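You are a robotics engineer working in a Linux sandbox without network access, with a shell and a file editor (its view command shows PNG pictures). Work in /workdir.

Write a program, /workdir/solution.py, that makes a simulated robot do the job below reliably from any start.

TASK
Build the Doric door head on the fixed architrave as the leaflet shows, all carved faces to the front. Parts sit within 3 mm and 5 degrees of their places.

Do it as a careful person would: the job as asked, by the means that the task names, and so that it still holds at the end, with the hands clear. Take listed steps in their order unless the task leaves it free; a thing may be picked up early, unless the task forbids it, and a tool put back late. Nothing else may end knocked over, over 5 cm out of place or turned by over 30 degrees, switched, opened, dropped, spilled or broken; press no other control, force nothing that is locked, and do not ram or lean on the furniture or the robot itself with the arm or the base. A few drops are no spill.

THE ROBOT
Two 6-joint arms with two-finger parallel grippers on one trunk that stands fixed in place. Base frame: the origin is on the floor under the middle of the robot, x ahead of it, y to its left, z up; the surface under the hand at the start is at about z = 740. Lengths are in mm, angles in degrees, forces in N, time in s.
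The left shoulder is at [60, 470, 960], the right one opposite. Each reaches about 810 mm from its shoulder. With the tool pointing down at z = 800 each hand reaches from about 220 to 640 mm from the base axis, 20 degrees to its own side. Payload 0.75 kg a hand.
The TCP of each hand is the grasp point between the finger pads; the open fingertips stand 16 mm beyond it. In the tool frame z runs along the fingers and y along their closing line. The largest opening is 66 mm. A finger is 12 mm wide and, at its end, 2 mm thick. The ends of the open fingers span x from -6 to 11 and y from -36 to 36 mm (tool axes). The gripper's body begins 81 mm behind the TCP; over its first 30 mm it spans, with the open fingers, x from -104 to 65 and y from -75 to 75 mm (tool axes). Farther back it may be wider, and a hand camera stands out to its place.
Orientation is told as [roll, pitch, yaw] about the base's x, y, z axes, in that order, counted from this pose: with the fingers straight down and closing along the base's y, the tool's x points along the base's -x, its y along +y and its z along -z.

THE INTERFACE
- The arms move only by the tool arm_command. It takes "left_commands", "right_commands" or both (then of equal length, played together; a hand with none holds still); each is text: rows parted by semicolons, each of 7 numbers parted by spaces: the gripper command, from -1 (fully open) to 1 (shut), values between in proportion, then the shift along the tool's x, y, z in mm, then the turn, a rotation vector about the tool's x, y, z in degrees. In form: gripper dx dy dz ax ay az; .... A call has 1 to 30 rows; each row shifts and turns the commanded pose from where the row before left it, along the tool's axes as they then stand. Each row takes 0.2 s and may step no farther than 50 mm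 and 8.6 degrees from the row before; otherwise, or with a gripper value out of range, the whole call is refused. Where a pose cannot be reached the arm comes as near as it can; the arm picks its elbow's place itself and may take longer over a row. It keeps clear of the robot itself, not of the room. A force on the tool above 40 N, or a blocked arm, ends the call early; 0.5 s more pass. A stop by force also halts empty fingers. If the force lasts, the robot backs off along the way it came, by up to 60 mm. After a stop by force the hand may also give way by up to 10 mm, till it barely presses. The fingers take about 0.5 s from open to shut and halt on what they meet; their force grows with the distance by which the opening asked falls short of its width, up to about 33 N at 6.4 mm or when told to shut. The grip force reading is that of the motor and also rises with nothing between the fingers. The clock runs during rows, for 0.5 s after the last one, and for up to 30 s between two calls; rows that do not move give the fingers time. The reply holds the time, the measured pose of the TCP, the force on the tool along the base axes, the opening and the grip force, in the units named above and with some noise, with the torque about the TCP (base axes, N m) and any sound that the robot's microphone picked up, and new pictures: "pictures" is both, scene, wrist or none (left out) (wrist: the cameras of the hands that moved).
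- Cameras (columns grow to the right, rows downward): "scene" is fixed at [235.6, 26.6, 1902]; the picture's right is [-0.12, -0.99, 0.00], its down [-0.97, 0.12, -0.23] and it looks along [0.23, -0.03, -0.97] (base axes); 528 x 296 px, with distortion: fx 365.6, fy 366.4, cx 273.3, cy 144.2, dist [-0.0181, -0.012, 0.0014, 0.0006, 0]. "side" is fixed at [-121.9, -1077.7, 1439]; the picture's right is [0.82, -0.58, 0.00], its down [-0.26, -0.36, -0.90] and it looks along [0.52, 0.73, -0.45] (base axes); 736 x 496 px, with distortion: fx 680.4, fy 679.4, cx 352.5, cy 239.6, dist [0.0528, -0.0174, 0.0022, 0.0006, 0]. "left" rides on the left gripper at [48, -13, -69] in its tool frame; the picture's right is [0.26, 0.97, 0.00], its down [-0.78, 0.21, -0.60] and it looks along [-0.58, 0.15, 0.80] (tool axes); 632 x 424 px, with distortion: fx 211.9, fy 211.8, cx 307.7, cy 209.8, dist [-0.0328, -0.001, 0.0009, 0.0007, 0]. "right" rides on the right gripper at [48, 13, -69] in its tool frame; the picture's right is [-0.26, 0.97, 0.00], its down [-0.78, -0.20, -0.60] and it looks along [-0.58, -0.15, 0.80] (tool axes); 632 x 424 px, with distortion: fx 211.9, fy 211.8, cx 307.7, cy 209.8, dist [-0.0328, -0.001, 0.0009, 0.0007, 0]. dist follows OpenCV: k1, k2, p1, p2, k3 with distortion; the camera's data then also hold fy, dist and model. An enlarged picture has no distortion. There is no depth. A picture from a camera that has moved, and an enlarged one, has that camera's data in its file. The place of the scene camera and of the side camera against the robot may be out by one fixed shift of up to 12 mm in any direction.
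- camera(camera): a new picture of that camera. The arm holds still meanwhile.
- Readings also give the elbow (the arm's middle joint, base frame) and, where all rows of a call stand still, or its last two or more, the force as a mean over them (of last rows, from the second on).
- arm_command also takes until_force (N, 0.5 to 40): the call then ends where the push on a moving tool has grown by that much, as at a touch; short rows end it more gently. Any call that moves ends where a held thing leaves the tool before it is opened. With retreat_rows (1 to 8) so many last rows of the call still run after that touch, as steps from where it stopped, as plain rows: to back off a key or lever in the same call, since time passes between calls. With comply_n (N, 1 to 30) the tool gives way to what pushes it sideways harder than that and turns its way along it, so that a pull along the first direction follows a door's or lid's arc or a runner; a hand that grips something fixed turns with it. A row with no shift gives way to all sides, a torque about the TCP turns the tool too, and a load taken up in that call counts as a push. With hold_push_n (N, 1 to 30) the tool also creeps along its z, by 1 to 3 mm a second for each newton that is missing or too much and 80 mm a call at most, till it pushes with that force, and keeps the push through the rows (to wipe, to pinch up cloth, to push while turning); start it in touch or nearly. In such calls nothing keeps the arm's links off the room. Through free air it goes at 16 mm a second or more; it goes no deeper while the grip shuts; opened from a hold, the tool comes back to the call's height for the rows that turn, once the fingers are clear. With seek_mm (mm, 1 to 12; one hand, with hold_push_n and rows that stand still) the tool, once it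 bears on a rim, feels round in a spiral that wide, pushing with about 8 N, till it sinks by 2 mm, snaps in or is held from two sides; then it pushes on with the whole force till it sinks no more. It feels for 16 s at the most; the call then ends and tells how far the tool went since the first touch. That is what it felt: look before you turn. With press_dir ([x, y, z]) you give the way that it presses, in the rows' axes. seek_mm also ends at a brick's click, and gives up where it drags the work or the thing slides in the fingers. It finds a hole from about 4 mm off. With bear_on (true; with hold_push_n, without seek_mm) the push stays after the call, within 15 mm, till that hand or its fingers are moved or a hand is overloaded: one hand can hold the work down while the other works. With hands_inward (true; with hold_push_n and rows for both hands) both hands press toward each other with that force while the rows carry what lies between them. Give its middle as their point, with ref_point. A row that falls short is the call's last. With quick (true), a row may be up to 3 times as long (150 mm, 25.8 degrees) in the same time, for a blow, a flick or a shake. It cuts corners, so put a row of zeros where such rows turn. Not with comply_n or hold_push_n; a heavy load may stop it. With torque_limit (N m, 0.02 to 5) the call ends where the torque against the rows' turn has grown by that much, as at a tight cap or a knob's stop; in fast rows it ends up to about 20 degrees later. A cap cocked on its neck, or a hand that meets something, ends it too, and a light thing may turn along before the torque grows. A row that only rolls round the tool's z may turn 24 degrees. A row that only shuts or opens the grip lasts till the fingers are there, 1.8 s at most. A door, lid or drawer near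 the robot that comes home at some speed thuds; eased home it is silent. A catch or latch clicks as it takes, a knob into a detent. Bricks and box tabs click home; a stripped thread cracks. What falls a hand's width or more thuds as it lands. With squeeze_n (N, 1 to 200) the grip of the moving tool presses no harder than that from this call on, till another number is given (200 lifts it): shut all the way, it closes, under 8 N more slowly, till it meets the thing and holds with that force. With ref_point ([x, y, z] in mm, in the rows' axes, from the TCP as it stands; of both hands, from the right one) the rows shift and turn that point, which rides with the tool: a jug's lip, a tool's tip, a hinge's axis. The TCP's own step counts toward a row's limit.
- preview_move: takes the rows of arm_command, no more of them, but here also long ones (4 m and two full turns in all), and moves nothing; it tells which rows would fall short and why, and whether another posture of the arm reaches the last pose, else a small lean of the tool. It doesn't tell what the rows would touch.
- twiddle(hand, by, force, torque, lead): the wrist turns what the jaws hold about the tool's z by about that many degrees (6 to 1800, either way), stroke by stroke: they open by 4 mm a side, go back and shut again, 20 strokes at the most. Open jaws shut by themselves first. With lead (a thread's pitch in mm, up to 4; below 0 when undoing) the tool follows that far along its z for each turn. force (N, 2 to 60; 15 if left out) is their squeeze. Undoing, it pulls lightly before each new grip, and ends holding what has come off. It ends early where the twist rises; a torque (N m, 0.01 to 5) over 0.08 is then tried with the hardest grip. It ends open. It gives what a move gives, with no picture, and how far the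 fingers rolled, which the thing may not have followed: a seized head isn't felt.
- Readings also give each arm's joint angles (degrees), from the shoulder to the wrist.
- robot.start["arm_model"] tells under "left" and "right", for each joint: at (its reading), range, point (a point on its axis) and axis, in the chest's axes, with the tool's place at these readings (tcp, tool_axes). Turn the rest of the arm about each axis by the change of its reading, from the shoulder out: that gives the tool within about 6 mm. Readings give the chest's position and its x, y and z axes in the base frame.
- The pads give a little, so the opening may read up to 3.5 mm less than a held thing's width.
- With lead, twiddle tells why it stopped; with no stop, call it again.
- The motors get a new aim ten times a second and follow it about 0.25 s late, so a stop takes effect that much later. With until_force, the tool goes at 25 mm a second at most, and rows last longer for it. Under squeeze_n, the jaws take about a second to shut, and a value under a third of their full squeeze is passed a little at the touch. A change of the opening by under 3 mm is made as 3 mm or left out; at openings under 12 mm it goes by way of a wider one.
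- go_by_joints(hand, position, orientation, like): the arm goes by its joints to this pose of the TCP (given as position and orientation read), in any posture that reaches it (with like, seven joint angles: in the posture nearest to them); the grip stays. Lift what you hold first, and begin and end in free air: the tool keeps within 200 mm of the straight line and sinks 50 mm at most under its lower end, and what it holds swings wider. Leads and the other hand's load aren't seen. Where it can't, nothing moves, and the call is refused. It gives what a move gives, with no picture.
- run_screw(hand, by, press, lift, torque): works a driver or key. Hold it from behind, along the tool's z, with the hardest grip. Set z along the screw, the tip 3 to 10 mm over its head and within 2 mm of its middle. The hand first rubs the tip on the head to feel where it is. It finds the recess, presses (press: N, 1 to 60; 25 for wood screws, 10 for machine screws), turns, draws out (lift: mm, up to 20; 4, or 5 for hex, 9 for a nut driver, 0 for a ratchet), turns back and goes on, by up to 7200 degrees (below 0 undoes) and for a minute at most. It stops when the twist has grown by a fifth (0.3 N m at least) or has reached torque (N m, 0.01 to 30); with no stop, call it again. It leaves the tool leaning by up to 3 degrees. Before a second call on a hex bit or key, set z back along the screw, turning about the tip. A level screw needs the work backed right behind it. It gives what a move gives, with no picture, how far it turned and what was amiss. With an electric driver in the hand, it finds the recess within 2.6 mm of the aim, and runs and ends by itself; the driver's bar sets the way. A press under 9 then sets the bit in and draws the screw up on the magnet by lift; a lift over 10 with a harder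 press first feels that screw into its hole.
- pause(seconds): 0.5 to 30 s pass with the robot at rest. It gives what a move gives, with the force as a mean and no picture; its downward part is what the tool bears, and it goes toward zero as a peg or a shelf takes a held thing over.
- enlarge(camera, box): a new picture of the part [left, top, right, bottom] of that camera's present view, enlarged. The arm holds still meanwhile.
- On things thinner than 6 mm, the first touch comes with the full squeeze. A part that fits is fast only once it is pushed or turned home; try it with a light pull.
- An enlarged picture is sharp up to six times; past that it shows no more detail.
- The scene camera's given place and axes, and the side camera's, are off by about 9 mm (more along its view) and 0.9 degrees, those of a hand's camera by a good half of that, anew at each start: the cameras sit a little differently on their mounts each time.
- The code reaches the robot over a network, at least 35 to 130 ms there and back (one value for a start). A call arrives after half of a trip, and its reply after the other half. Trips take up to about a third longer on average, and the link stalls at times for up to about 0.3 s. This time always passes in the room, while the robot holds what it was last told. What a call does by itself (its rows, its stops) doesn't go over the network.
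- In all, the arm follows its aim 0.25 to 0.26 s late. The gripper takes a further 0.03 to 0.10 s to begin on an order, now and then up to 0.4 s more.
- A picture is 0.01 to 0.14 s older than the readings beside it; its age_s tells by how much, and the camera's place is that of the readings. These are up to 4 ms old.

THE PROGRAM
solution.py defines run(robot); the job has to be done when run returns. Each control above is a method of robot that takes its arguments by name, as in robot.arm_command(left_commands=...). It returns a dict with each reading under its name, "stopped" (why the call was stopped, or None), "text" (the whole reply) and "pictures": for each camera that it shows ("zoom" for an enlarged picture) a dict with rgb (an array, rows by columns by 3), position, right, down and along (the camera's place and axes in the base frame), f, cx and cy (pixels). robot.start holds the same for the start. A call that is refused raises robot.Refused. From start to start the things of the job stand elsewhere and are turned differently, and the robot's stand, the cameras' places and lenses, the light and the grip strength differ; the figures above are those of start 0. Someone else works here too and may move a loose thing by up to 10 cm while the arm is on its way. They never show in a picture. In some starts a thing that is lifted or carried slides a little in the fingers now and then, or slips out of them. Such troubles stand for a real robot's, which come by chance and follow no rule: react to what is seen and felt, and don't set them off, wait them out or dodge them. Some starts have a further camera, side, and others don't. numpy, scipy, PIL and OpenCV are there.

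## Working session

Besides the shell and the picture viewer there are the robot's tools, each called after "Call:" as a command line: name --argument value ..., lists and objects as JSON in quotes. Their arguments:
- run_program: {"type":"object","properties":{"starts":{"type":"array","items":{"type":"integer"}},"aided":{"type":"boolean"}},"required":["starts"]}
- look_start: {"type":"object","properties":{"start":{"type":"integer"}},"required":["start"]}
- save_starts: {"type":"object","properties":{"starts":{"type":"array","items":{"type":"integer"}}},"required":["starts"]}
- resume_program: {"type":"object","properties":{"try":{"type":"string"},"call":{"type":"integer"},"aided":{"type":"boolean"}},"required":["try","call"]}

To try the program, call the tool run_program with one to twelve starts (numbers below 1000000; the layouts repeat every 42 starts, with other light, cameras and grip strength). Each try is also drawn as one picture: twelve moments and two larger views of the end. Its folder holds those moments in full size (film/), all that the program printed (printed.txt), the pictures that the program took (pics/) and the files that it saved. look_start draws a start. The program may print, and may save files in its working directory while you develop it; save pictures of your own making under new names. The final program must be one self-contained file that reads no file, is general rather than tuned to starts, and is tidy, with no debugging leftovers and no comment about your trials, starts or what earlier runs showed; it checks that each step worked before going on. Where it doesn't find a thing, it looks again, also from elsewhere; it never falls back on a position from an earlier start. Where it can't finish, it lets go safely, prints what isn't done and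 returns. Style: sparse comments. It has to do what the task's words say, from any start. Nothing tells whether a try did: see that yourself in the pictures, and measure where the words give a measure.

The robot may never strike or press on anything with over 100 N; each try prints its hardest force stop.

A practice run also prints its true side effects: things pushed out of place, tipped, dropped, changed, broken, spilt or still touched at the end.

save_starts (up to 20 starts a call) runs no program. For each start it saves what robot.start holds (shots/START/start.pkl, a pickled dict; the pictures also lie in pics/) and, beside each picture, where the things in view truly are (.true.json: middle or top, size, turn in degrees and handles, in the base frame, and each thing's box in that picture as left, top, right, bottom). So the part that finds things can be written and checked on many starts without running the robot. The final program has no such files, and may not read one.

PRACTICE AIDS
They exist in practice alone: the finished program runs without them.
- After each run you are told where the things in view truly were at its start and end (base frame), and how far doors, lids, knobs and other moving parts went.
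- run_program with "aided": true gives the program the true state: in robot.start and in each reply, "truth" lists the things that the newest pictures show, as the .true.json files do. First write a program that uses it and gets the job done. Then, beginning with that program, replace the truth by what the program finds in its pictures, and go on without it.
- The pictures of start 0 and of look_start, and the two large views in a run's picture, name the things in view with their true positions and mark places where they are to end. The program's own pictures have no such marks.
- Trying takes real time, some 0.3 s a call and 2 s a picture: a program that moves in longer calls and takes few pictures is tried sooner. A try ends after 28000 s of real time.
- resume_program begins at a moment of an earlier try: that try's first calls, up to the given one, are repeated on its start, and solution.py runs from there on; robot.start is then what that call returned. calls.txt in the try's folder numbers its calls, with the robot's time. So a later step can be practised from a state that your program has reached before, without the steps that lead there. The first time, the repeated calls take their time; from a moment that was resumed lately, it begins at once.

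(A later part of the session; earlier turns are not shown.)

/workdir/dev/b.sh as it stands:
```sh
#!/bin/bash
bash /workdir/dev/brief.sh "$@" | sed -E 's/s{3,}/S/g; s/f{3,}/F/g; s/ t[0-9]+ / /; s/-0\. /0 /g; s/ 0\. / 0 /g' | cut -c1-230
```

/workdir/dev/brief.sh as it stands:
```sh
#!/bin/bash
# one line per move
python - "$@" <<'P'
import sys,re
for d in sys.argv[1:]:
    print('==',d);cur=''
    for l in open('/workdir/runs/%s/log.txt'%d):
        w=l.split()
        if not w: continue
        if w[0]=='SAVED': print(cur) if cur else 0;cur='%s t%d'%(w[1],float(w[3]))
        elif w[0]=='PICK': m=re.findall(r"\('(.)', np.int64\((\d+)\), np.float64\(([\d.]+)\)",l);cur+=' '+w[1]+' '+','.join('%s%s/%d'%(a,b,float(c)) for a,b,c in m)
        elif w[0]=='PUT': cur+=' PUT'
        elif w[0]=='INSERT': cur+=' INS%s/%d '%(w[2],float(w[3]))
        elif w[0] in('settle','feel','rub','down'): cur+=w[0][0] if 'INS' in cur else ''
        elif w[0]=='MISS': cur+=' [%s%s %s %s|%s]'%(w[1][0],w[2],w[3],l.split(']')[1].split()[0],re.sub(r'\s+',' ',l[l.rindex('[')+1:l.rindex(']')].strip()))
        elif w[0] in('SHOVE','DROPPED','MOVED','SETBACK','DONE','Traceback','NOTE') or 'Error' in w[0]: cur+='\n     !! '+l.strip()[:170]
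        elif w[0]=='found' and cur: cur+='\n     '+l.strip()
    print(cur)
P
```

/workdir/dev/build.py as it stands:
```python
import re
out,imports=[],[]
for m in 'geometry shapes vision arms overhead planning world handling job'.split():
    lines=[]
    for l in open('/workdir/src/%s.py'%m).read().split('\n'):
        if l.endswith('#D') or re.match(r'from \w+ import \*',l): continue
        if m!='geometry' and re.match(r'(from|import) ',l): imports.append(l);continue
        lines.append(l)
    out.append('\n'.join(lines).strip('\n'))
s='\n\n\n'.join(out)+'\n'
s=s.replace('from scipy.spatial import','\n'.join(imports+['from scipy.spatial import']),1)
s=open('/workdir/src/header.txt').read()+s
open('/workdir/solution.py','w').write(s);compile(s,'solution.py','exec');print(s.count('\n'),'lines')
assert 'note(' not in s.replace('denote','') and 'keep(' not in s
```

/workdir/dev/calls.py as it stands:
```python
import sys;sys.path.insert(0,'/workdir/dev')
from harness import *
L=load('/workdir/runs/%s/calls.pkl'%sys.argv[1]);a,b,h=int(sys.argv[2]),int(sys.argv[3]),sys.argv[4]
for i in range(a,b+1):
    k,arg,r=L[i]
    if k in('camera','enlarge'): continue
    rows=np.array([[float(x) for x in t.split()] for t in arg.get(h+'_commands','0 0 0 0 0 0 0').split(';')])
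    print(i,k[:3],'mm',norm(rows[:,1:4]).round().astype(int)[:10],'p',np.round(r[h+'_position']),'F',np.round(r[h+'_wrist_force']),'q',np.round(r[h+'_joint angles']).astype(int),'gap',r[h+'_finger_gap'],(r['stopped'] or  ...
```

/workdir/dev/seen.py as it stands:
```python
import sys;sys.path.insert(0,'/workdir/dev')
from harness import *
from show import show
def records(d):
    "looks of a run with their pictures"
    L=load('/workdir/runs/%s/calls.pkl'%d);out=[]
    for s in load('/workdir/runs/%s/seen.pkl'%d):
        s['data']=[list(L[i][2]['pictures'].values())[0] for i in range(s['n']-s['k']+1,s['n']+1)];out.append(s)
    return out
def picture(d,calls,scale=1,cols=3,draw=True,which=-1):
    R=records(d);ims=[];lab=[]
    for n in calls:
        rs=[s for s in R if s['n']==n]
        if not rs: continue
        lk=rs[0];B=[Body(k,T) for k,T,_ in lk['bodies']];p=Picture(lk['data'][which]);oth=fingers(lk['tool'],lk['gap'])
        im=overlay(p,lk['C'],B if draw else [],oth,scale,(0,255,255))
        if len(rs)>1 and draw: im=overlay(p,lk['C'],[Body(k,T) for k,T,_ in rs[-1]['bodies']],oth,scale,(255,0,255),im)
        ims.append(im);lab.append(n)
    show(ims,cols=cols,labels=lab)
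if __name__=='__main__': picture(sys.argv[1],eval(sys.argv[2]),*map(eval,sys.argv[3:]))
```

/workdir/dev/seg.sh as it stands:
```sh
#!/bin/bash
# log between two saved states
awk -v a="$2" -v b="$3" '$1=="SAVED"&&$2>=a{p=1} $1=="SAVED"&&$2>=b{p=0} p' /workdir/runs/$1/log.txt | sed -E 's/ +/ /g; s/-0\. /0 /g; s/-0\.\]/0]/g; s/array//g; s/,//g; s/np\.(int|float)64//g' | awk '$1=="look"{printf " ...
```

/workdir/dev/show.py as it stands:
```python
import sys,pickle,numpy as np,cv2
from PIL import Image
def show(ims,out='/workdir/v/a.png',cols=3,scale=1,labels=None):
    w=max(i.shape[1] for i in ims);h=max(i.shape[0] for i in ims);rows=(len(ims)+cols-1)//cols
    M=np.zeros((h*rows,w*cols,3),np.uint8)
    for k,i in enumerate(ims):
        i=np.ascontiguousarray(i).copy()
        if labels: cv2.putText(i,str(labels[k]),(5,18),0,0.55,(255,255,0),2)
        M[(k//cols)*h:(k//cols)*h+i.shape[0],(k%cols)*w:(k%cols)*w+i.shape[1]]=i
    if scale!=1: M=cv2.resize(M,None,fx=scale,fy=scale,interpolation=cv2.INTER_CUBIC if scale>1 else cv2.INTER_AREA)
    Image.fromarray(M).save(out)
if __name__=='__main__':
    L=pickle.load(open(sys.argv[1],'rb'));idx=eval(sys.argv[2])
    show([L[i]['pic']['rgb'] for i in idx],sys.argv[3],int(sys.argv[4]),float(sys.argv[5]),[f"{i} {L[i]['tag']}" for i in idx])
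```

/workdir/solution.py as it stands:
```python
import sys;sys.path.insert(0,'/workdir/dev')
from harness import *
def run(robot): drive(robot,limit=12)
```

Call:
run_program --starts '[73,84,85,86,87,88,89,90,92,93,94,95]'

```text
start 73: the program ran to its end; ended at 1221 s after 803 calls; force stops 0; side effects: none; picture: runs/065_start73/film.png
truly, at the start (base frame, mm): grooved triglyph middle [361.0, -187.0, 779.0], turned -116.0 degrees; grooved triglyph middle [447.0, -414.0, 779.0], turned -90.0 degrees; grooved triglyph middle [515.0, -327.0, 779.0], turned -113.0 degrees; grooved triglyph middle [437.0, -304.0, 779.0], turned -90.0 degrees; rosette panel middle [646.0, -232.0, 773.0], turned -83.0 degrees; rosette panel middle [618.0, -393.0, 773.0], turned -103.0 degrees; rosette panel middle [681.0, -432.0, 773.0], turned -101.0 degrees; slotted dentil band middle [735.0, 260.0, 762.0], turned -7.0 degrees; dovetailed dentil middle [314.0, 78.0, 751.0], turned -102.0 degrees; dovetailed dentil middle [364.0, 69.0, 751.0], turned -71.0 degrees; dovetailed dentil middle [460.0, 132.0, 751.0], turned -109.0 degrees; dovetailed dentil middle [508.0, -22.0, 751.0], turned -64.0 degrees; dovetailed dentil middle [448.0, -43.0, 751.0], turned -113.0 degrees; dovetailed dentil middle [389.0, -8.0, 751.0], turned -50.0 degrees; dovetailed dentil middle [474.0, -177.0, 751.0], turned -72.0 degrees; dovetailed dentil middle [449.0, -232.0, 751.0], turned -99.0 degrees
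truly, at the end (base frame, mm): grooved triglyph middle [570.0, -191.0, 837.0], turned -90.0 degrees; grooved triglyph middle [570.0, 151.0, 837.0], turned -90.0 degrees; grooved triglyph middle [570.0, -77.0, 837.0], turned -90.0 degrees; grooved triglyph middle [570.0, 37.0, 837.0], turned -90.0 degrees; rosette panel middle [571.0, -20.0, 831.0], turned -90.0 degrees; rosette panel middle [570.0, -135.0, 831.0], turned -90.0 degrees; rosette panel middle [570.0, 94.0, 831.0], turned -90.0 degrees; slotted dentil band middle [569.0, -21.0, 886.0], turned -90.0 degrees; dovetailed dentil middle [544.0, 54.0, 888.0], turned -90.0 degrees; dovetailed dentil middle [544.0, 154.0, 888.0], turned -90.0 degrees; dovetailed dentil middle [544.0, 104.0, 888.0], turned -90.0 degrees; dovetailed dentil middle [543.0, -46.0, 888.0], turned -90.0 degrees; dovetailed dentil middle [544.0, 4.0, 888.0], turned -90.0 degrees; dovetailed dentil middle [543.0, -196.0, 888.0], turned -90.0 degrees; dovetailed dentil middle [543.0, -96.0, 888.0], turned -90.0 degrees; dovetailed dentil middle [543.0, -146.0, 888.0], turned -90.0 degrees
Setback: the panel does not sit well in the hand
Setback: the panel did not stay where it was put
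Setback: a move was stopped: stopped in row 6 (right hand): the held thing left the tool; the commanded pose is now the measured one
The door head is built.

start 84: the program ran to its end; ended at 1257 s after 797 calls; force stops 0; side effects: none; picture: runs/065_start84/film.png
truly, at the start (base frame, mm): grooved triglyph middle [380.0, -336.0, 779.0], turned -71.0 degrees; grooved triglyph middle [420.0, -445.0, 779.0], turned -90.0 degrees; grooved triglyph middle [492.0, -330.0, 779.0], turned -100.0 degrees; grooved triglyph middle [573.0, -412.0, 779.0], turned -114.0 degrees; rosette panel middle [695.0, -222.0, 773.0], turned -124.0 degrees; rosette panel middle [640.0, -319.0, 773.0], turned -115.0 degrees; rosette panel middle [682.0, -431.0, 773.0], turned -105.0 degrees; slotted dentil band middle [557.0, 266.0, 762.0], turned -1.0 degrees; dovetailed dentil middle [486.0, 187.0, 751.0], turned -120.0 degrees; dovetailed dentil middle [398.0, 104.0, 751.0], turned -102.0 degrees; dovetailed dentil middle [502.0, 134.0, 751.0], turned -88.0 degrees; dovetailed dentil middle [513.0, 39.0, 751.0], turned -90.0 degrees; dovetailed dentil middle [414.0, 43.0, 751.0], turned -108.0 degrees; dovetailed dentil middle [412.0, -102.0, 751.0], turned -102.0 degrees; dovetailed dentil middle [446.0, -163.0, 751.0], turned -74.0 degrees; dovetailed dentil middle [372.0, -209.0, 751.0], turned -67.0 degrees
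truly, at the end (base frame, mm): grooved triglyph middle [570.0, 37.0, 837.0], turned -90.0 degrees; grooved triglyph middle [570.0, 151.0, 837.0], turned -90.0 degrees; grooved triglyph middle [570.0, -191.0, 837.0], turned -90.0 degrees; grooved triglyph middle [570.0, -77.0, 837.0], turned -90.0 degrees; rosette panel middle [570.0, -21.0, 831.0], turned -90.0 degrees; rosette panel middle [570.0, -135.0, 831.0], turned -90.0 degrees; rosette panel middle [570.0, 94.0, 831.0], turned -90.0 degrees; slotted dentil band middle [568.0, -20.0, 886.0], turned -90.0 degrees; dovetailed dentil middle [543.0, -45.0, 888.0], turned -90.0 degrees; dovetailed dentil middle [543.0, 105.0, 888.0], turned -90.0 degrees; dovetailed dentil middle [543.0, 55.0, 888.0], turned -90.0 degrees; dovetailed dentil middle [543.0, 5.0, 888.0], turned -90.0 degrees; dovetailed dentil middle [543.0, 155.0, 888.0], turned -90.0 degrees; dovetailed dentil middle [543.0, -95.0, 888.0], turned -90.0 degrees; dovetailed dentil middle [543.0, -145.0, 888.0], turned -90.0 degrees; dovetailed dentil middle [543.0, -195.0, 888.0], turned -90.0 degrees
Setback: the triglyph is not where it was
The door head is built.

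start 85: the program ran to its end; ended at 1251 s after 764 calls; force stops 0; side effects: none; picture: runs/065_start85/film.png
truly, at the start (base frame, mm): grooved triglyph middle [406.0, -343.0, 779.0], turned -90.0 degrees; grooved triglyph middle [424.0, -435.0, 779.0], turned -100.0 degrees; grooved triglyph middle [499.0, -303.0, 779.0], turned -105.0 degrees; grooved triglyph middle [558.0, -408.0, 779.0], turned -108.0 degrees; rosette panel middle [677.0, -221.0, 773.0], turned -110.0 degrees; rosette panel middle [640.0, -450.0, 773.0], turned -103.0 degrees; rosette panel middle [687.0, -328.0, 773.0], turned -70.0 degrees; slotted dentil band middle [703.0, 250.0, 762.0], turned 1.0 degrees; dovetailed dentil middle [385.0, 85.0, 751.0], turned -56.0 degrees; dovetailed dentil middle [379.0, 13.0, 751.0], turned -97.0 degrees; dovetailed dentil middle [452.0, 131.0, 751.0], turned -78.0 degrees; dovetailed dentil middle [505.0, 100.0, 751.0], turned -76.0 degrees; dovetailed dentil middle [475.0, 17.0, 751.0], turned -96.0 degrees; dovetailed dentil middle [393.0, -90.0, 751.0], turned -50.0 degrees; dovetailed dentil middle [475.0, -164.0, 751.0], turned -116.0 degrees; dovetailed dentil middle [579.0, -271.0, 751.0], turned -56.0 degrees
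truly, at the end (base frame, mm): grooved triglyph middle [570.0, 151.0, 837.0], turned -90.0 degrees; grooved triglyph middle [570.0, 37.0, 837.0], turned -90.0 degrees; grooved triglyph middle [570.0, -77.0, 837.0], turned -90.0 degrees; grooved triglyph middle [570.0, -191.0, 837.0], turned -90.0 degrees; rosette panel middle [571.0, -133.0, 831.0], turned -90.0 degrees; rosette panel middle [570.0, -19.0, 831.0], turned -90.0 degrees; rosette panel middle [570.0, 94.0, 831.0], turned -90.0 degrees; slotted dentil band middle [569.0, -19.0, 886.0], turned -90.0 degrees; dovetailed dentil middle [543.0, -94.0, 888.0], turned -90.0 degrees; dovetailed dentil middle [543.0, 56.0, 888.0], turned -90.0 degrees; dovetailed dentil middle [543.0, 156.0, 888.0], turned -90.0 degrees; dovetailed dentil middle [543.0, 6.0, 888.0], turned -90.0 degrees; dovetailed dentil middle [543.0, 106.0, 888.0], turned -90.0 degrees; dovetailed dentil middle [543.0, -144.0, 888.0], turned -90.0 degrees; dovetailed dentil middle [543.0, -44.0, 888.0], turned -89.0 degrees; dovetailed dentil middle [544.0, -194.0, 888.0], turned -90.0 degrees
The door head is built.

start 86: the program ran to its end; ended at 1219 s after 788 calls; force stops 0; side effects: none; picture: runs/065_start86/film.png
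truly, at the start (base frame, mm): grooved triglyph middle [333.0, -329.0, 779.0], turned -104.0 degrees; grooved triglyph middle [352.0, -435.0, 779.0], turned -135.0 degrees; grooved triglyph middle [480.0, -410.0, 779.0], turned -90.0 degrees; grooved triglyph middle [560.0, -448.0, 779.0], turned -118.0 degrees; rosette panel middle [651.0, -304.0, 773.0], turned -74.0 degrees; rosette panel middle [641.0, -504.0, 773.0], turned -101.0 degrees; rosette panel middle [705.0, -433.0, 773.0], turned -102.0 degrees; slotted dentil band middle [633.0, 167.0, 762.0], turned -1.0 degrees; dovetailed dentil middle [360.0, 70.0, 751.0], turned -84.0 degrees; dovetailed dentil middle [379.0, -29.0, 751.0], turned -103.0 degrees; dovetailed dentil middle [390.0, -87.0, 751.0], turned -72.0 degrees; dovetailed dentil middle [478.0, -97.0, 751.0], turned -84.0 degrees; dovetailed dentil middle [505.0, -144.0, 751.0], turned -79.0 degrees; dovetailed dentil middle [487.0, -217.0, 751.0], turned -97.0 degrees; dovetailed dentil middle [383.0, -238.0, 751.0], turned -76.0 degrees; dovetailed dentil middle [567.0, -373.0, 751.0], turned -61.0 degrees
truly, at the end (base frame, mm): grooved triglyph middle [570.0, 51.0, 837.0], turned -90.0 degrees; grooved triglyph middle [570.0, -291.0, 837.0], turned -90.0 degrees; grooved triglyph middle [570.0, -177.0, 837.0], turned -90.0 degrees; grooved triglyph middle [570.0, -63.0, 837.0], turned -90.0 degrees; rosette panel middle [570.0, -234.0, 831.0], turned -90.0 degrees; rosette panel middle [571.0, -120.0, 831.0], turned -90.0 degrees; rosette panel middle [571.0, -6.0, 831.0], turned -90.0 degrees; slotted dentil band middle [569.0, -120.0, 886.0], turned -90.0 degrees; dovetailed dentil middle [544.0, 55.0, 888.0], turned -90.0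 degrees; dovetailed dentil middle [543.0, 5.0, 888.0], turned -90.0 degrees; dovetailed dentil middle [543.0, -145.0, 888.0], turned -90.0 degrees; dovetailed dentil middle [543.0, -245.0, 888.0], turned -90.0 degrees; dovetailed dentil middle [543.0, -45.0, 888.0], turned -90.0 degrees; dovetailed dentil middle [543.0, -95.0, 888.0], turned -90.0 degrees; dovetailed dentil middle [543.0, -195.0, 888.0], turned -90.0 degrees; dovetailed dentil middle [543.0, -295.0, 888.0], turned -90.0 degrees
Setback: a move was stopped: stopped in row 5 (left hand): the held thing left the tool; the commanded pose is now the measured one
Setback: a move was stopped: stopped in row 8 (left hand): the held thing left the tool; the commanded pose is now the measured one
Setback: a move was stopped: stopped in row 6 (right hand): the held thing left the tool; the commanded pose is now the measured one
The door head is built.

start 87: the program ran to its end; ended at 1162 s after 760 calls; force stops 0; side effects: none; picture: runs/065_start87/film.png
truly, at the start (base frame, mm): grooved triglyph middle [448.0, -325.0, 779.0], turned -95.0 degrees; grooved triglyph middle [333.0, -416.0, 779.0], turned -134.0 degrees; grooved triglyph middle [512.0, -306.0, 779.0], turned -96.0 degrees; grooved triglyph middle [446.0, -451.0, 779.0], turned -72.0 degrees; rosette panel middle [628.0, -286.0, 773.0], turned -94.0 degrees; rosette panel middle [634.0, -461.0, 773.0], turned -57.0 degrees; rosette panel middle [699.0, -338.0, 773.0], turned -102.0 degrees; slotted dentil band middle [715.0, 215.0, 762.0], turned -14.0 degrees; dovetailed dentil middle [508.0, 103.0, 751.0], turned -77.0 degrees; dovetailed dentil middle [388.0, 3.0, 751.0], turned -94.0 degrees; dovetailed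 dentil middle [460.0, 106.0, 751.0], turned -101.0 degrees; dovetailed dentil middle [457.0, 26.0, 751.0], turned -117.0 degrees; dovetailed dentil middle [470.0, -44.0, 751.0], turned -101.0 degrees; dovetailed dentil middle [413.0, -104.0, 751.0], turned -81.0 degrees; dovetailed dentil middle [344.0, -92.0, 751.0], turned -116.0 degrees; dovetailed dentil middle [570.0, -268.0, 751.0], turned -120.0 degrees
truly, at the end (base frame, mm): grooved triglyph middle [570.0, -191.0, 837.0], turned -90.0 degrees; grooved triglyph middle [570.0, -77.0, 837.0], turned -90.0 degrees; grooved triglyph middle [570.0, 37.0, 837.0], turned -90.0 degrees; grooved triglyph middle [570.0, 151.0, 837.0], turned -90.0 degrees; rosette panel middle [571.0, -20.0, 831.0], turned -90.0 degrees; rosette panel middle [570.0, 95.0, 831.0], turned -90.0 degrees; rosette panel middle [571.0, -134.0, 831.0], turned -90.0 degrees; slotted dentil band middle [569.0, -19.0, 886.0], turned -90.0 degrees; dovetailed dentil middle [543.0, 6.0, 888.0], turned -90.0 degrees; dovetailed dentil middle [543.0, 156.0, 888.0], turned -90.0 degrees; dovetailed dentil middle [543.0, 56.0, 888.0], turned -90.0 degrees; dovetailed dentil middle [543.0, 106.0, 888.0], turned -90.0 degrees; dovetailed dentil middle [543.0, -94.0, 888.0], turned -90.0 degrees; dovetailed dentil middle [544.0, -194.0, 888.0], turned -90.0 degrees; dovetailed dentil middle [544.0, -144.0, 888.0], turned -90.0 degrees; dovetailed dentil middle [543.0, -44.0, 888.0], turned -90.0 degrees
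The door head is built.

start 88: the program ran to its end; ended at 1100 s after 701 calls; force stops 0; side effects: none; picture: runs/065_start88/film.png
truly, at the start (base frame, mm): grooved triglyph middle [331.0, -216.0, 779.0], turned -69.0 degrees; grooved triglyph middle [477.0, -386.0, 779.0], turned -98.0 degrees; grooved triglyph middle [525.0, -282.0, 779.0], turned -82.0 degrees; grooved triglyph middle [560.0, -401.0, 779.0], turned -89.0 degrees; rosette panel middle [649.0, -235.0, 773.0], turned -65.0 degrees; rosette panel middle [624.0, -432.0, 773.0], turned -91.0 degrees; rosette panel middle [702.0, -368.0, 773.0], turned -85.0 degrees; slotted dentil band middle [722.0, 257.0, 762.0], turned -6.0 degrees; dovetailed dentil middle [508.0, 109.0, 751.0], turned -67.0 degrees; dovetailed dentil middle [363.0, 58.0, 751.0], turned -115.0 degrees; dovetailed dentil middle [456.0, 56.0, 751.0], turned -88.0 degrees; dovetailed dentil middle [508.0, 24.0, 751.0], turned -99.0 degrees; dovetailed dentil middle [448.0, -6.0, 751.0], turned -114.0 degrees; dovetailed dentil middle [471.0, -115.0, 751.0], turned -111.0 degrees; dovetailed dentil middle [404.0, -151.0, 751.0], turned -103.0 degrees; dovetailed dentil middle [444.0, -206.0, 751.0], turned -93.0 degrees
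truly, at the end (base frame, mm): grooved triglyph middle [570.0, 151.0, 837.0], turned -90.0 degrees; grooved triglyph middle [570.0, -77.0, 837.0], turned -90.0 degrees; grooved triglyph middle [570.0, -191.0, 837.0], turned -90.0 degrees; grooved triglyph middle [570.0, 37.0, 837.0], turned -90.0 degrees; rosette panel middle [571.0, -21.0, 831.0], turned -90.0 degrees; rosette panel middle [570.0, -135.0, 831.0], turned -90.0 degrees; rosette panel middle [571.0, 94.0, 831.0], turned -90.0 degrees; slotted dentil band middle [569.0, -19.0, 886.0], turned -90.0 degrees; dovetailed dentil middle [544.0, 6.0, 888.0], turned -90.0 degrees; dovetailed dentil middle [544.0, 106.0, 888.0], turned -90.0 degrees; dovetailed dentil middle [544.0, 156.0, 888.0], turned -90.0 degrees; dovetailed dentil middle [543.0, 56.0, 888.0], turned -90.0 degrees; dovetailed dentil middle [543.0, -94.0, 888.0], turned -90.0 degrees; dovetailed dentil middle [544.0, -44.0, 888.0], turned -90.0 degrees; dovetailed dentil middle [543.0, -194.0, 888.0], turned -90.0 degrees; dovetailed dentil middle [543.0, -144.0, 888.0], turned -90.0 degrees
The door head is built.

start 89: the program ran to its end; ended at 1140 s after 700 calls; force stops 0; side effects: none; picture: runs/065_start89/film.png
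truly, at the start (base frame, mm): grooved triglyph middle [395.0, -310.0, 779.0], turned -62.0 degrees; grooved triglyph middle [388.0, -447.0, 779.0], turned -122.0 degrees; grooved triglyph middle [565.0, -285.0, 779.0], turned -86.0 degrees; grooved triglyph middle [497.0, -465.0, 779.0], turned -87.0 degrees; rosette panel middle [697.0, -255.0, 773.0], turned -73.0 degrees; rosette panel middle [611.0, -461.0, 773.0], turned -105.0 degrees; rosette panel middle [630.0, -317.0, 773.0], turned -97.0 degrees; slotted dentil band middle [630.0, 257.0, 762.0], turned 3.0 degrees; dovetailed dentil middle [364.0, 154.0, 751.0], turned -101.0 degrees; dovetailed dentil middle [427.0, 140.0, 751.0], turned -80.0 degrees; dovetailed dentil middle [385.0, -36.0, 751.0], turned -74.0 degrees; dovetailed dentil middle [512.0, 108.0, 751.0], turned -109.0 degrees; dovetailed dentil middle [466.0, 12.0, 751.0], turned -117.0 degrees; dovetailed dentil middle [449.0, -77.0, 751.0], turned -71.0 degrees; dovetailed dentil middle [507.0, -241.0, 751.0], turned -96.0 degrees; dovetailed dentil middle [380.0, -101.0, 751.0], turned -104.0 degrees
truly, at the end (base frame, mm): grooved triglyph middle [570.0, 37.0, 837.0], turned -90.0 degrees; grooved triglyph middle [570.0, -77.0, 837.0], turned -90.0 degrees; grooved triglyph middle [570.0, -191.0, 837.0], turned -90.0 degrees; grooved triglyph middle [570.0, 151.0, 837.0], turned -90.0 degrees; rosette panel middle [571.0, 94.0, 831.0], turned -90.0 degrees; rosette panel middle [570.0, -21.0, 831.0], turned -90.0 degrees; rosette panel middle [570.0, -135.0, 831.0], turned -90.0 degrees; slotted dentil band middle [569.0, -21.0, 886.0], turned -90.0 degrees; dovetailed dentil middle [543.0, 154.0, 888.0], turned -90.0 degrees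; dovetailed dentil middle [543.0, 4.0, 888.0], turned -90.0 degrees; dovetailed dentil middle [543.0, -146.0, 888.0], turned -90.0 degrees; dovetailed dentil middle [543.0, 54.0, 888.0], turned -90.0 degrees; dovetailed dentil middle [543.0, 104.0, 888.0], turned -90.0 degrees; dovetailed dentil middle [543.0, -96.0, 888.0], turned -90.0 degrees; dovetailed dentil middle [543.0, -46.0, 888.0], turned -90.0 degrees; dovetailed dentil middle [543.0, -196.0, 888.0], turned -90.0 degrees
The door head is built.

start 90: the program ran to its end; ended at 1223 s after 739 calls; force stops 0; side effects: none; picture: runs/065_start90/film.png
truly, at the start (base frame, mm): grooved triglyph middle [460.0, -316.0, 779.0], turned -93.0 degrees; grooved triglyph middle [339.0, -333.0, 779.0], turned -96.0 degrees; grooved triglyph middle [550.0, -315.0, 779.0], turned -78.0 degrees; grooved triglyph middle [569.0, -457.0, 779.0], turned -78.0 degrees; rosette panel middle [611.0, -297.0, 773.0], turned -95.0 degrees; rosette panel middle [637.0, -438.0, 773.0], turned -98.0 degrees; rosette panel middle [707.0, -412.0, 773.0], turned -104.0 degrees; slotted dentil band middle [719.0, 235.0, 762.0], turned 0.0 degrees; dovetailed dentil middle [402.0, 138.0, 751.0], turned -89.0 degrees; dovetailed dentil middle [508.0, 55.0, 751.0], turned -103.0 degrees; dovetailed dentil middle [450.0, 126.0, 751.0], turned -74.0 degrees; dovetailed dentil middle [406.0, -59.0, 751.0], turned -81.0 degrees; dovetailed dentil middle [496.0, -30.0, 751.0], turned -115.0 degrees; dovetailed dentil middle [439.0, -118.0, 751.0], turned -71.0 degrees; dovetailed dentil middle [379.0, -139.0, 751.0], turned -108.0 degrees; dovetailed dentil middle [496.0, -153.0, 751.0], turned -112.0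 degrees
truly, at the end (base frame, mm): grooved triglyph middle [570.0, 37.0, 837.0], turned -90.0 degrees; grooved triglyph middle [570.0, -77.0, 837.0], turned -90.0 degrees; grooved triglyph middle [570.0, -191.0, 837.0], turned -90.0 degrees; grooved triglyph middle [570.0, 151.0, 837.0], turned -90.0 degrees; rosette panel middle [571.0, -134.0, 831.0], turned -90.0 degrees; rosette panel middle [571.0, -20.0, 831.0], turned -90.0 degrees; rosette panel middle [571.0, 94.0, 831.0], turned -90.0 degrees; slotted dentil band middle [569.0, -20.0, 886.0], turned -90.0 degrees; dovetailed dentil middle [543.0, 105.0, 888.0], turned -90.0 degrees; dovetailed dentil middle [543.0, 55.0, 888.0], turned -90.0 degrees; dovetailed dentil middle [543.0, 155.0, 888.0], turned -90.0 degrees; dovetailed dentil middle [543.0, -195.0, 888.0], turned -90.0 degrees; dovetailed dentil middle [543.0, 5.0, 888.0], turned -90.0 degrees; dovetailed dentil middle [543.0, -95.0, 888.0], turned -90.0 degrees; dovetailed dentil middle [543.0, -145.0, 888.0], turned -90.0 degrees; dovetailed dentil middle [543.0, -45.0, 888.0], turned -90.0 degrees
The door head is built.

start 92: the program ran to its end; ended at 1128 s after 712 calls; force stops 0; side effects: none; picture: runs/065_start92/film.png
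truly, at the start (base frame, mm): grooved triglyph middle [439.0, -295.0, 779.0], turned -99.0 degrees; grooved triglyph middle [421.0, -452.0, 779.0], turned -73.0 degrees; grooved triglyph middle [518.0, -289.0, 779.0], turned -114.0 degrees; grooved triglyph middle [517.0, -375.0, 779.0], turned -94.0 degrees; rosette panel middle [623.0, -289.0, 773.0], turned -105.0 degrees; rosette panel middle [612.0, -434.0, 773.0], turned -78.0 degrees; rosette panel middle [697.0, -302.0, 773.0], turned -98.0 degrees; slotted dentil band middle [739.0, 228.0, 762.0], turned -4.0 degrees; dovetailed dentil middle [360.0, 171.0, 751.0], turned -50.0 degrees; dovetailed dentil middle [488.0, 184.0, 751.0], turned -116.0 degrees; dovetailed dentil middle [457.0, 131.0, 751.0], turned -59.0 degrees; dovetailed dentil middle [503.0, -91.0, 751.0], turned -85.0 degrees; dovetailed dentil middle [412.0, -44.0, 751.0], turned -111.0 degrees; dovetailed dentil middle [509.0, -3.0, 751.0], turned -80.0 degrees; dovetailed dentil middle [332.0, -39.0, 751.0], turned -71.0 degrees; dovetailed dentil middle [372.0, -225.0, 751.0], turned -113.0 degrees
truly, at the end (base frame, mm): grooved triglyph middle [570.0, -191.0, 837.0], turned -90.0 degrees; grooved triglyph middle [570.0, 37.0, 837.0], turned -90.0 degrees; grooved triglyph middle [570.0, -77.0, 837.0], turned -90.0 degrees; grooved triglyph middle [570.0, 151.0, 837.0], turned -90.0 degrees; rosette panel middle [571.0, -135.0, 831.0], turned -90.0 degrees; rosette panel middle [571.0, 94.0, 831.0], turned -90.0 degrees; rosette panel middle [571.0, -20.0, 831.0], turned -90.0 degrees; slotted dentil band middle [569.0, -21.0, 886.0], turned -90.0 degrees; dovetailed dentil middle [543.0, 104.0, 888.0], turned -90.0 degrees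; dovetailed dentil middle [543.0, 4.0, 888.0], turned -90.0 degrees; dovetailed dentil middle [543.0, 154.0, 888.0], turned -90.0 degrees; dovetailed dentil middle [543.0, -96.0, 888.0], turned -90.0 degrees; dovetailed dentil middle [543.0, 54.0, 888.0], turned -90.0 degrees; dovetailed dentil middle [543.0, -46.0, 888.0], turned -90.0 degrees; dovetailed dentil middle [543.0, -146.0, 888.0], turned -90.0 degrees; dovetailed dentil middle [543.0, -196.0, 888.0], turned -90.0 degrees
The door head is built.

start 93: the program ran to its end; ended at 1194 s after 777 calls; force stops 0; side effects: none; picture: runs/065_start93/film.png
truly, at the start (base frame, mm): grooved triglyph middle [355.0, -289.0, 779.0], turned -98.0 degrees; grooved triglyph middle [461.0, -457.0, 779.0], turned -106.0 degrees; grooved triglyph middle [544.0, -303.0, 779.0], turned -117.0 degrees; grooved triglyph middle [465.0, -314.0, 779.0], turned -97.0 degrees; rosette panel middle [641.0, -302.0, 773.0], turned -59.0 degrees; rosette panel middle [604.0, -436.0, 773.0], turned -96.0 degrees; rosette panel middle [707.0, -404.0, 773.0], turned -76.0 degrees; slotted dentil band middle [712.0, 261.0, 762.0], turned -3.0 degrees; dovetailed dentil middle [464.0, 231.0, 751.0], turned -83.0 degrees; dovetailed dentil middle [513.0, 78.0, 751.0], turned -107.0 degrees; dovetailed dentil middle [513.0, 160.0, 751.0], turned -63.0 degrees; dovetailed dentil middle [514.0, -14.0, 751.0], turned -70.0 degrees; dovetailed dentil middle [454.0, 64.0, 751.0], turned -62.0 degrees; dovetailed dentil middle [441.0, -44.0, 751.0], turned -57.0 degrees; dovetailed dentil middle [377.0, -71.0, 751.0], turned -71.0 degrees; dovetailed dentil middle [498.0, -150.0, 751.0], turned -72.0 degrees
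truly, at the end (base frame, mm): grooved triglyph middle [570.0, -77.0, 837.0], turned -90.0 degrees; grooved triglyph middle [570.0, 37.0, 837.0], turned -90.0 degrees; grooved triglyph middle [570.0, 151.0, 837.0], turned -90.0 degrees; grooved triglyph middle [570.0, -191.0, 837.0], turned -90.0 degrees; rosette panel middle [570.0, -134.0, 831.0], turned -90.0 degrees; rosette panel middle [570.0, -20.0, 831.0], turned -90.0 degrees; rosette panel middle [570.0, 94.0, 831.0], turned -90.0 degrees; slotted dentil band middle [569.0, -19.0, 886.0], turned -90.0 degrees; dovetailed dentil middle [543.0, 156.0, 888.0], turned -90.0 degrees; dovetailed dentil middle [543.0, 56.0, 888.0], turned -90.0 degrees; dovetailed dentil middle [543.0, 6.0, 888.0], turned -90.0 degrees; dovetailed dentil middle [543.0, -94.0, 888.0], turned -90.0 degrees; dovetailed dentil middle [543.0, 106.0, 888.0], turned -90.0 degrees; dovetailed dentil middle [543.0, -194.0, 888.0], turned -90.0 degrees; dovetailed dentil middle [543.0, -144.0, 888.0], turned -90.0 degrees; dovetailed dentil middle [543.0, -44.0, 888.0], turned -90.0 degrees
Setback: the triglyph is not where it was
The door head is built.

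start 94: the program ran to its end; ended at 1217 s after 835 calls; force stops 0; side effects: none; picture: runs/065_start94/film.png
truly, at the start (base frame, mm): grooved triglyph middle [431.0, -307.0, 779.0], turned -110.0 degrees; grooved triglyph middle [423.0, -429.0, 779.0], turned -79.0 degrees; grooved triglyph middle [550.0, -314.0, 779.0], turned -81.0 degrees; grooved triglyph middle [521.0, -421.0, 779.0], turned -106.0 degrees; rosette panel middle [633.0, -327.0, 773.0], turned -83.0 degrees; rosette panel middle [606.0, -457.0, 773.0], turned -81.0 degrees; rosette panel middle [717.0, -363.0, 773.0], turned -89.0 degrees; slotted dentil band middle [699.0, 240.0, 762.0], turned -5.0 degrees; dovetailed dentil middle [440.0, 187.0, 751.0], turned -98.0 degrees; dovetailed dentil middle [503.0, 81.0, 751.0], turned -62.0 degrees; dovetailed dentil middle [508.0, -12.0, 751.0], turned -69.0 degrees; dovetailed dentil middle [444.0, 49.0, 751.0], turned -106.0 degrees; dovetailed dentil middle [505.0, -120.0, 751.0], turned -109.0 degrees; dovetailed dentil middle [381.0, -72.0, 751.0], turned -106.0 degrees; dovetailed dentil middle [430.0, -168.0, 751.0], turned -82.0 degrees; dovetailed dentil middle [493.0, -196.0, 751.0], turned -105.0 degrees
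truly, at the end (base frame, mm): grooved triglyph middle [570.0, -77.0, 837.0], turned -90.0 degrees; grooved triglyph middle [570.0, 37.0, 837.0], turned -90.0 degrees; grooved triglyph middle [570.0, -191.0, 837.0], turned -90.0 degrees; grooved triglyph middle [570.0, 151.0, 837.0], turned -90.0 degrees; rosette panel middle [571.0, -20.0, 831.0], turned -90.0 degrees; rosette panel middle [571.0, -134.0, 831.0], turned -90.0 degrees; rosette panel middle [570.0, 94.0, 831.0], turned -90.0 degrees; slotted dentil band middle [569.0, -19.0, 886.0], turned -90.0 degrees; dovetailed dentil middle [543.0, 106.0, 888.0], turned -90.0 degrees; dovetailed dentil middle [543.0, -94.0, 888.0], turned -90.0 degrees; dovetailed dentil middle [543.0, 6.0, 888.0], turned -90.0 degrees; dovetailed dentil middle [543.0, 156.0, 888.0], turned -90.0 degrees; dovetailed dentil middle [543.0, -44.0, 888.0], turned -90.0 degrees; dovetailed dentil middle [543.0, 56.0, 888.0], turned -90.0 degrees; dovetailed dentil middle [544.0, -194.0, 888.0], turned -90.0 degrees; dovetailed dentil middle [543.0, -144.0, 888.0], turned -90.0 degrees
Setback: a move was stopped: stopped in row 6 (right hand): the held thing left the tool; the commanded pose is now the measured one
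Setback: a move was stopped: stopped in row 6 (left hand): the held thing left the tool; the commanded pose is now the measured one
Setback: the dentil is not where it was
The door head is built.

start 95: the program ran to its end; ended at 1300 s after 842 calls; force stops 0; side effects: none; picture: runs/065_start95/film.png
truly, at the start (base frame, mm): grooved triglyph middle [372.0, -324.0, 779.0], turned -103.0 degrees; grooved triglyph middle [393.0, -446.0, 779.0], turned -67.0 degrees; grooved triglyph middle [443.0, -344.0, 779.0], turned -117.0 degrees; grooved triglyph middle [479.0, -428.0, 779.0], turned -103.0 degrees; rosette panel middle [616.0, -321.0, 773.0], turned -119.0 degrees; rosette panel middle [685.0, -464.0, 773.0], turned -66.0 degrees; rosette panel middle [687.0, -321.0, 773.0], turned -99.0 degrees; slotted dentil band middle [703.0, 218.0, 762.0], turned -10.0 degrees; dovetailed dentil middle [365.0, 129.0, 751.0], turned -70.0 degrees; dovetailed dentil middle [451.0, 159.0, 751.0], turned -112.0 degrees; dovetailed dentil middle [408.0, 66.0, 751.0], turned -127.0 degrees; dovetailed dentil middle [508.0, 39.0, 751.0], turned -91.0 degrees; dovetailed dentil middle [498.0, -14.0, 751.0], turned -107.0 degrees; dovetailed dentil middle [394.0, 4.0, 751.0], turned -64.0 degrees; dovetailed dentil middle [375.0, -81.0, 751.0], turned -108.0 degrees; dovetailed dentil middle [402.0, -232.0, 751.0], turned -116.0 degrees
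truly, at the end (base frame, mm): grooved triglyph middle [570.0, 37.0, 837.0], turned -90.0 degrees; grooved triglyph middle [570.0, 151.0, 837.0], turned -90.0 degrees; grooved triglyph middle [570.0, -77.0, 837.0], turned -90.0 degrees; grooved triglyph middle [570.0, -191.0, 837.0], turned -90.0 degrees; rosette panel middle [570.0, -20.0, 831.0], turned -90.0 degrees; rosette panel middle [571.0, 94.0, 831.0], turned -90.0 degrees; rosette panel middle [570.0, -135.0, 831.0], turned -90.0 degrees; slotted dentil band middle [569.0, -21.0, 886.0], turned -90.0 degrees; dovetailed dentil middle [543.0, -46.0, 888.0], turned -90.0 degrees; dovetailed dentil middle [544.0, 104.0, 888.0], turned -90.0 degrees; dovetailed dentil middle [544.0, 154.0, 888.0], turned -90.0 degrees; dovetailed dentil middle [544.0, 4.0, 888.0], turned -90.0 degrees; dovetailed dentil middle [544.0, 54.0, 888.0], turned -90.0 degrees; dovetailed dentil middle [543.0, -146.0, 888.0], turned -90.0 degrees; dovetailed dentil middle [543.0, -96.0, 888.0], turned -90.0 degrees; dovetailed dentil middle [543.0, -196.0, 888.0], turned -90.0 degrees
Setback: the panel is not where it was
Setback: a move was stopped: stopped in row 7 (right hand): the held thing left the tool; the commanded pose is now the measured one
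The door head is built.
```

```bash
cd /workdir && python dev/build.py && cp solution.py v/solution_065.py && bash dev/b.sh 065_start73 | sed -n '8,24p' | cut -c1-200; for r in runs/065_*; do bash dev/b.sh $(basename $r) | grep -E "^==|corona .*INS|crown .*INS" | cut -c1-200; done
```

```text
2284 lines
217 panel r109/33 INS2/20 SFd [p2 0.55 0.6|0.1 -0.6 0.8 0.4 -0.3 -0.1]
248 panel r567/33
     !! SETBACK 259 the panel does not sit well in the hand PUT
     !! SETBACK 269 the panel did not stay where it was put
     found panel 0.52 [405.3 152.  772.5] [ 0    0  -92.3]
281 t459
284 panel l74/33 INS0/28 SFd [p0 0.48 0.52|-0.5 0.4 0.5 -0.2 0.2 -0.4]
314 panel r566/33 INS1/44 SFd [p1 0.63 0.7|0.1 -0.5 0.9 -0.7 0 0.]
341 [p0 0.39 0.41|2.5 0.2 1. -0.4 -3.6 -0.6] [p1 0.53 0.53|-0.6 -0.2 0.3 0.3 -0.2 -0.3] [p2 0.55 0.56|-0.1 -0.8 -0.2 0 1.1 0.1]
349 band l108/42 PUT
369 band l12/42,r187/42 INS0/0 SFd [b0 0.59 0.6|0.8 -0.8 0.1 -0.2 -0.1 -0.2] [b0 0.59 0.6|0.7 0.4 -0.6 0.2 0.1 0.1]
415 dentil r33/28 INS7/0 SFd [d7 0.36 0.38|-1.2 0.1 2.3 0.1 -0.7 -0.1]
442 dentil r33/28 INS6/0 Sffd [d6 0.43 0.46|0.8 0.2 -1.2 0 -0.1 0.]
466 dentil l31/28 INS0/0 SFd [d0 0.29 0.36|0.7 -0.1 -2.5 -0.7 1.7 0.3]
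492 dentil l33/28 INS1/0 Sffd [d1 0.31 0.35|-1. -0.5 2.1 -0.6 -0.8 -0.1] [d1 0.36 0.37|0.8 -0.3 0.1 -0.7 -1.4 0.2]
518 dentil l39/28 INS2/0 SFd [d2 0.29 0.3|-0.4 -0.8 1. -0.6 -0.8 -0.2]
545 dentil l45/28 INS3/0 SFd [d3 0.35 0.38|-0.2 -0.7 0.2 -0.6 1.4 -0.1]
== 065_start73
656 corona l14/58,r183/58 INS0/0 SFdd [c0 0.54 0.56|1.6 -0.5 0.3 -0.1 0 -0.4] [c0 0.51 0.55|0.9 -0.9 -0.2 0.1 -0.4 -0.2]
752 crown l6/57,r191/57 INS0/0 SFd [c0 0.53 0.55|1.4 0.4 -0.2 -0.2 0.1 -0.1] [c0 0.51 0.52|0.8 -0.4 -0.1 0 -0.1 0.]
== 065_start84
684 corona l16/58,r183/58 INS0/0 SFd [c0 0.56 0.57|0.2 0.2 0.7 0.1 0.4 -0.1] [c0 0.56 0.58|0.5 -0.3 0 0.1 0.2 -0.1]
747 crown l16/57,r183/57 INS0/0 SFd [c0 0.5 0.5|1.2 0.5 0.1 -0.1 0.2 -0.1] [c0 0.53 0.59|1. -1.3 1.2 0 0 -0.1]
== 065_start85
644 corona l14/58,r183/58 INS0/0 SFd [c0 0.54 0.56|-0.2 1. 0.3 -0.1 0.1 0.1] [c0 0.52 0.53|1.4 0.5 -0.2 0.1 -0.2 0.3]
713 crown l16/57,r183/57 INS0/0 SFd [c0 0.53 0.62|-0.1 2.2 1.4 0.2 0.2 0.] [c0 0.47 0.48|1. 1.4 1.4 2.1 -0.3 -0.] [c0 0.59 0.59|-4.5 -0.7 0.1 0.3 -0.2 1.8] [c0 0.58 0.59|-1.5 1.6 -0.7 -0.1 1.1 -0.1]
== 065_start86
603 corona l2/58,r191/58 INS0/0 SFd [c0 0.49 0.5|1.3 -0.6 -0.2 0.2 -0.2 -0.2] [c0 0.59 0.65|-0.1 -1.5 0.3 0.1 0 -0.3]
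738 crown l0/57,r191/57 INS0/0 SFd [c0 0.43 0.44|0.3 -0.5 -0.3 -0.1 0 -0.1] [c0 0.51 0.56|0.1 -1.2 0.4 0.5 0 -0.]
== 065_start87
644 corona l16/58,r183/58 INS0/0 SFrd [c0 0.49 0.59|0.3 1.5 1.5 -0.2 0.2 0.] [c0 0.53 0.54|1.1 0 0.2 0.1 -0.2 0.1]
711 crown l16/57,r183/57 INS0/0 SFd [c0 0.58 0.6|0.2 1. 0.5 0 0.1 0.1] [c0 0.47 0.5|1.5 0.1 1.8 1.2 0 0.1]
== 065_start88
591 corona l16/58,r183/58 INS0/0 SFd [c0 0.63 0.65|1.4 -0.1 0.6 0.1 0.2 -0.3] [c0 0.56 0.59|0.8 -0.5 -0.1 0.2 0 -0.2]
652 crown l16/57,r183/57 INS0/0 SFd [c0 0.53 0.59|1.5 1.1 1.3 0.1 0 -0.1] [c0 0.54 0.58|1.3 -0.5 -0.1 0.2 -0.3 -0.2]
== 065_start89
588 corona l14/58,r183/58 INS0/0 SFrd [c0 0.57 0.58|-0.2 0 0.2 -0.1 0.1 -0.2] [c0 0.59 0.62|0.1 -1. 0.6 0.2 0 -0.1]
654 crown l14/57,r183/57 INS0/0 SFd [c0 0.44 0.44|0.9 0.4 0.3 -0.1 0.3 -0.2] [c0 0.53 0.57|0.4 -1.7 1.3 -0.1 -0.2 -0.2]
== 065_start90
622 corona l14/58,r183/58 INS0/0 SFd [c0 0.57 0.6|0.1 0.9 0.8 -0.1 0.2 0.] [c0 0.53 0.54|1.7 0.3 -0.3 0.1 -0.1 0.1]
687 crown l16/57,r183/57 INS0/0 SFrd [c0 0.61 0.62|0.6 -0.4 0.2 -0.1 0.1 0.] [c0 0.56 0.57|1.4 -1.2 -0.2 0.1 -0.4 0.1]
== 065_start92
600 corona l16/58,r183/58 INS0/0 SFd [c0 0.6 0.6|0. -0.4 0.1 0 0 -0.] [c0 0.57 0.57|0.8 -0.9 -0.2 0 -0.2 0.1]
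663 crown l16/57,r183/57 INS0/0 SFd [c0 0.47 0.59|0.6 1.3 2.9 -0.8 0.4 -0.2] [c0 0.5 0.53|0.6 -1. 1.4 0 0 -0.] [c0 0.59 0.59|-2.5 -1.4 0.1 0.1 -0.7 0.7] [c0 0.51 0.63|-0.8 0.1 -0.9 0 1.6 0.1]
== 065_start93
661 corona l16/58,r183/58 INS0/0 SFd [c0 0.59 0.66|-0.3 1.2 1.1 -0.1 0.1 0.] [c0 0.57 0.57|1. 0.5 -0.1 0.1 0.2 0.1]
726 crown l16/57,r183/57 INS0/0 SFdd [c0 0.55 0.6|0.4 1.1 0.8 -0.2 0.5 0.] [c0 0.48 0.55|0.9 0.8 1.6 1.8 0.3 -0.2]
== 065_start94
715 corona l16/58,r183/58 INS0/0 SFrd [c0 0.57 0.61|0. 1.3 1. -0.1 0.3 -0.] [c0 0.55 0.56|0.5 0.5 -0.1 0.1 -0.1 0.]
784 crown l16/57,r183/57 INS0/0 SFd [c0 0.52 0.6|0.2 2. 1.2 0.3 0.1 0.2] [c0 0.47 0.5|1.7 1.3 1.6 2.3 -0.2 -0.1]
== 065_start95
686 corona l14/58,r183/58 INS0/0 SFd [c0 0.65 0.67|1.3 -0.1 -0.2 0.1 0.3 -0.4] [c0 0.51 0.55|1. -0.9 0.4 0 -0.1 -0.2]
791 crown l6/57,r191/57 INS0/0 SFd [c0 0.48 0.5|0.8 0 -0.5 0.2 0 -0.2] [c0 0.49 0.49|0.8 -1.3 0.2 0.3 0.1 -0.1]
```

```bash
cd /workdir && bash dev/seg.sh 065_start73 248 272 | grep -v "still\|stays" | cut -c1-200 | head -40; python dev/calls.py 065_start73 250 270 right | cut -c1-200; python dev/seen.py 065_start73 "[255,259,261,263,269]" 0.8 3
```

```text
SAVED 248 t 408.6 real 385.23 cpu 46.82
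PLAN panel 1 9.89 19.91 3.09 6.8 False
PICK panel [ 695.2 -446.5 772.5] [('r' (567) (33.0) ([ 0.  0.6 42. ]) ([ 0.4 0.8 -0.5]))]
L1.19/0.43 #251  refit panel 0.54 276 [-0.2 0.1 0.4 0 0.1 0.1]
 settle r [-0.2 0.2 -1.6 -0.1 0.3 0. ] 0.68
 gaps [32.5]
L0.73/0.44 #255  refit panel 0.55 251 [ 0.2 0.3 -0.1 0.8 1.3 2.2]
L1.19/0.5 #259  refit panel 0.2 296 [0 -2.5 -0.4 -1.9 -1.7 1.3]
 refit panel 0.21 679 [ 0.5 -0.9 0.5 -0.6 0.1 -1.2]
 refit panel 0.25 285 [ 1.7 -4.4 -19.8 11.1 -4.2 -0.4]
 refit panel 0.19 804 [-0.2 0.1 -0.5 -1.1 0.2 0.3]
SETBACK 259 the panel does not sit well in the hand
L0.51/0.37 #261  refit panel 0.2 287 [ 0.1 -0.6 -0.3 -2.2 -1.5 1.7]
 refit panel 0.28 280 [ 1.8 -3.4 -24.1 6. -3.3 -0.2]
PUT panel [399.4 125. 740. ] [ 0. 0. -90.]
L1.15/0.47 #263  refit panel 0.21 297 [ 0.6 -1.8 -1.4 -3.2 -1.2 0.6]
 refit panel 0.3 278 [ 1. -2.8 -25.7 1.3 -2.3 0.9]
L0.74/0.46 #269  refit panel 0.14 179 [-0.5 1.1 0. 0. -0.1 -1.4]
SETBACK 269 the panel did not stay where it was put
 found panel 0.52 [405.3 152. 772.5] [ 0 0. -92.3]
250 arm mm [12 13 22 19 23 27 28 29 30 31] p [ 684. -438.  846.] F [-11.   2.   3.] q [ -13   59    0   54   66   69 -104] gap 65.1 
252 arm mm [8 8 8 8 8 8 8 0] p [ 682. -437.  794.] F [-6.  2.  3.] q [ -13   65    0   53   69   67 -109] gap 65.1 
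253 arm mm [0 0 0] p [ 683. -438.  794.] F [ 4. -1.  0.] q [ -13   65    0   53   69   66 -109] gap 32.5 
254 arm mm [21  7  7  7  0  0] p [ 682. -437.  820.] F [15. -3. -7.] q [ -13   62    0   55   68   67 -107] gap 32.5 
256 arm mm [ 8 11 13 16 19 23 28 25 19 14] p [ 499. -433.  822.] F [ 7. -2. -6.] q [ -18   35    0  113   80   62 -142] gap 27.0 
257 arm mm [12 17 26 31 37 38 39 40 40 36] p [578. -36. 941.] F [ 2. -2.  6.] q [ 27  53   0  46  62  59 -84] gap 27.0 
260 arm mm [37  7  7  7  0  0] p [578. -38. 964.] F [ 1.  1. -5.] q [ 27  52   0  44  59  61 -79] gap 27.0 
262 arm mm [ 9 16 31 26 30 34 38 40 32 24] p [396. 135. 822.] F [2. 1. 1.] q [  53   57    0   64   84   30 -101] gap 27.0 
264 arm mm [5 9 9 0] p [400. 139. 817.] F [-7. -9. 14.] q [  53   59    0   63   89   29 -105] gap 27.0 
265 arm mm [8 3 3 3 3 3 3 3 3 3] p [400. 139. 815.] F [-6. -9. 25.] q [  52   59    0   62   88   30 -106] gap 27.3 
266 arm mm [32 32] p [401. 140. 815.] F [ 0. -0.  0.] q [  52   59    0   62   88   30 -107] gap 27.3 
267 arm mm [0 0 0] p [401. 140. 815.] F [-3. -4.  1.] q [  52   59    0   62   88   30 -107] gap 65.1 
268 arm mm [17  9  9  9  9  0  0] p [401. 140. 856.] F [ 6.  7. -4.] q [ 53  55   0  62  80  30 -98] gap 65.1 
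270 arm mm [0 0 0] p [401. 140. 856.] F [ 5.  7. -6.] q [ 53  54   0  62  80  30 -98] gap 65.1 
```

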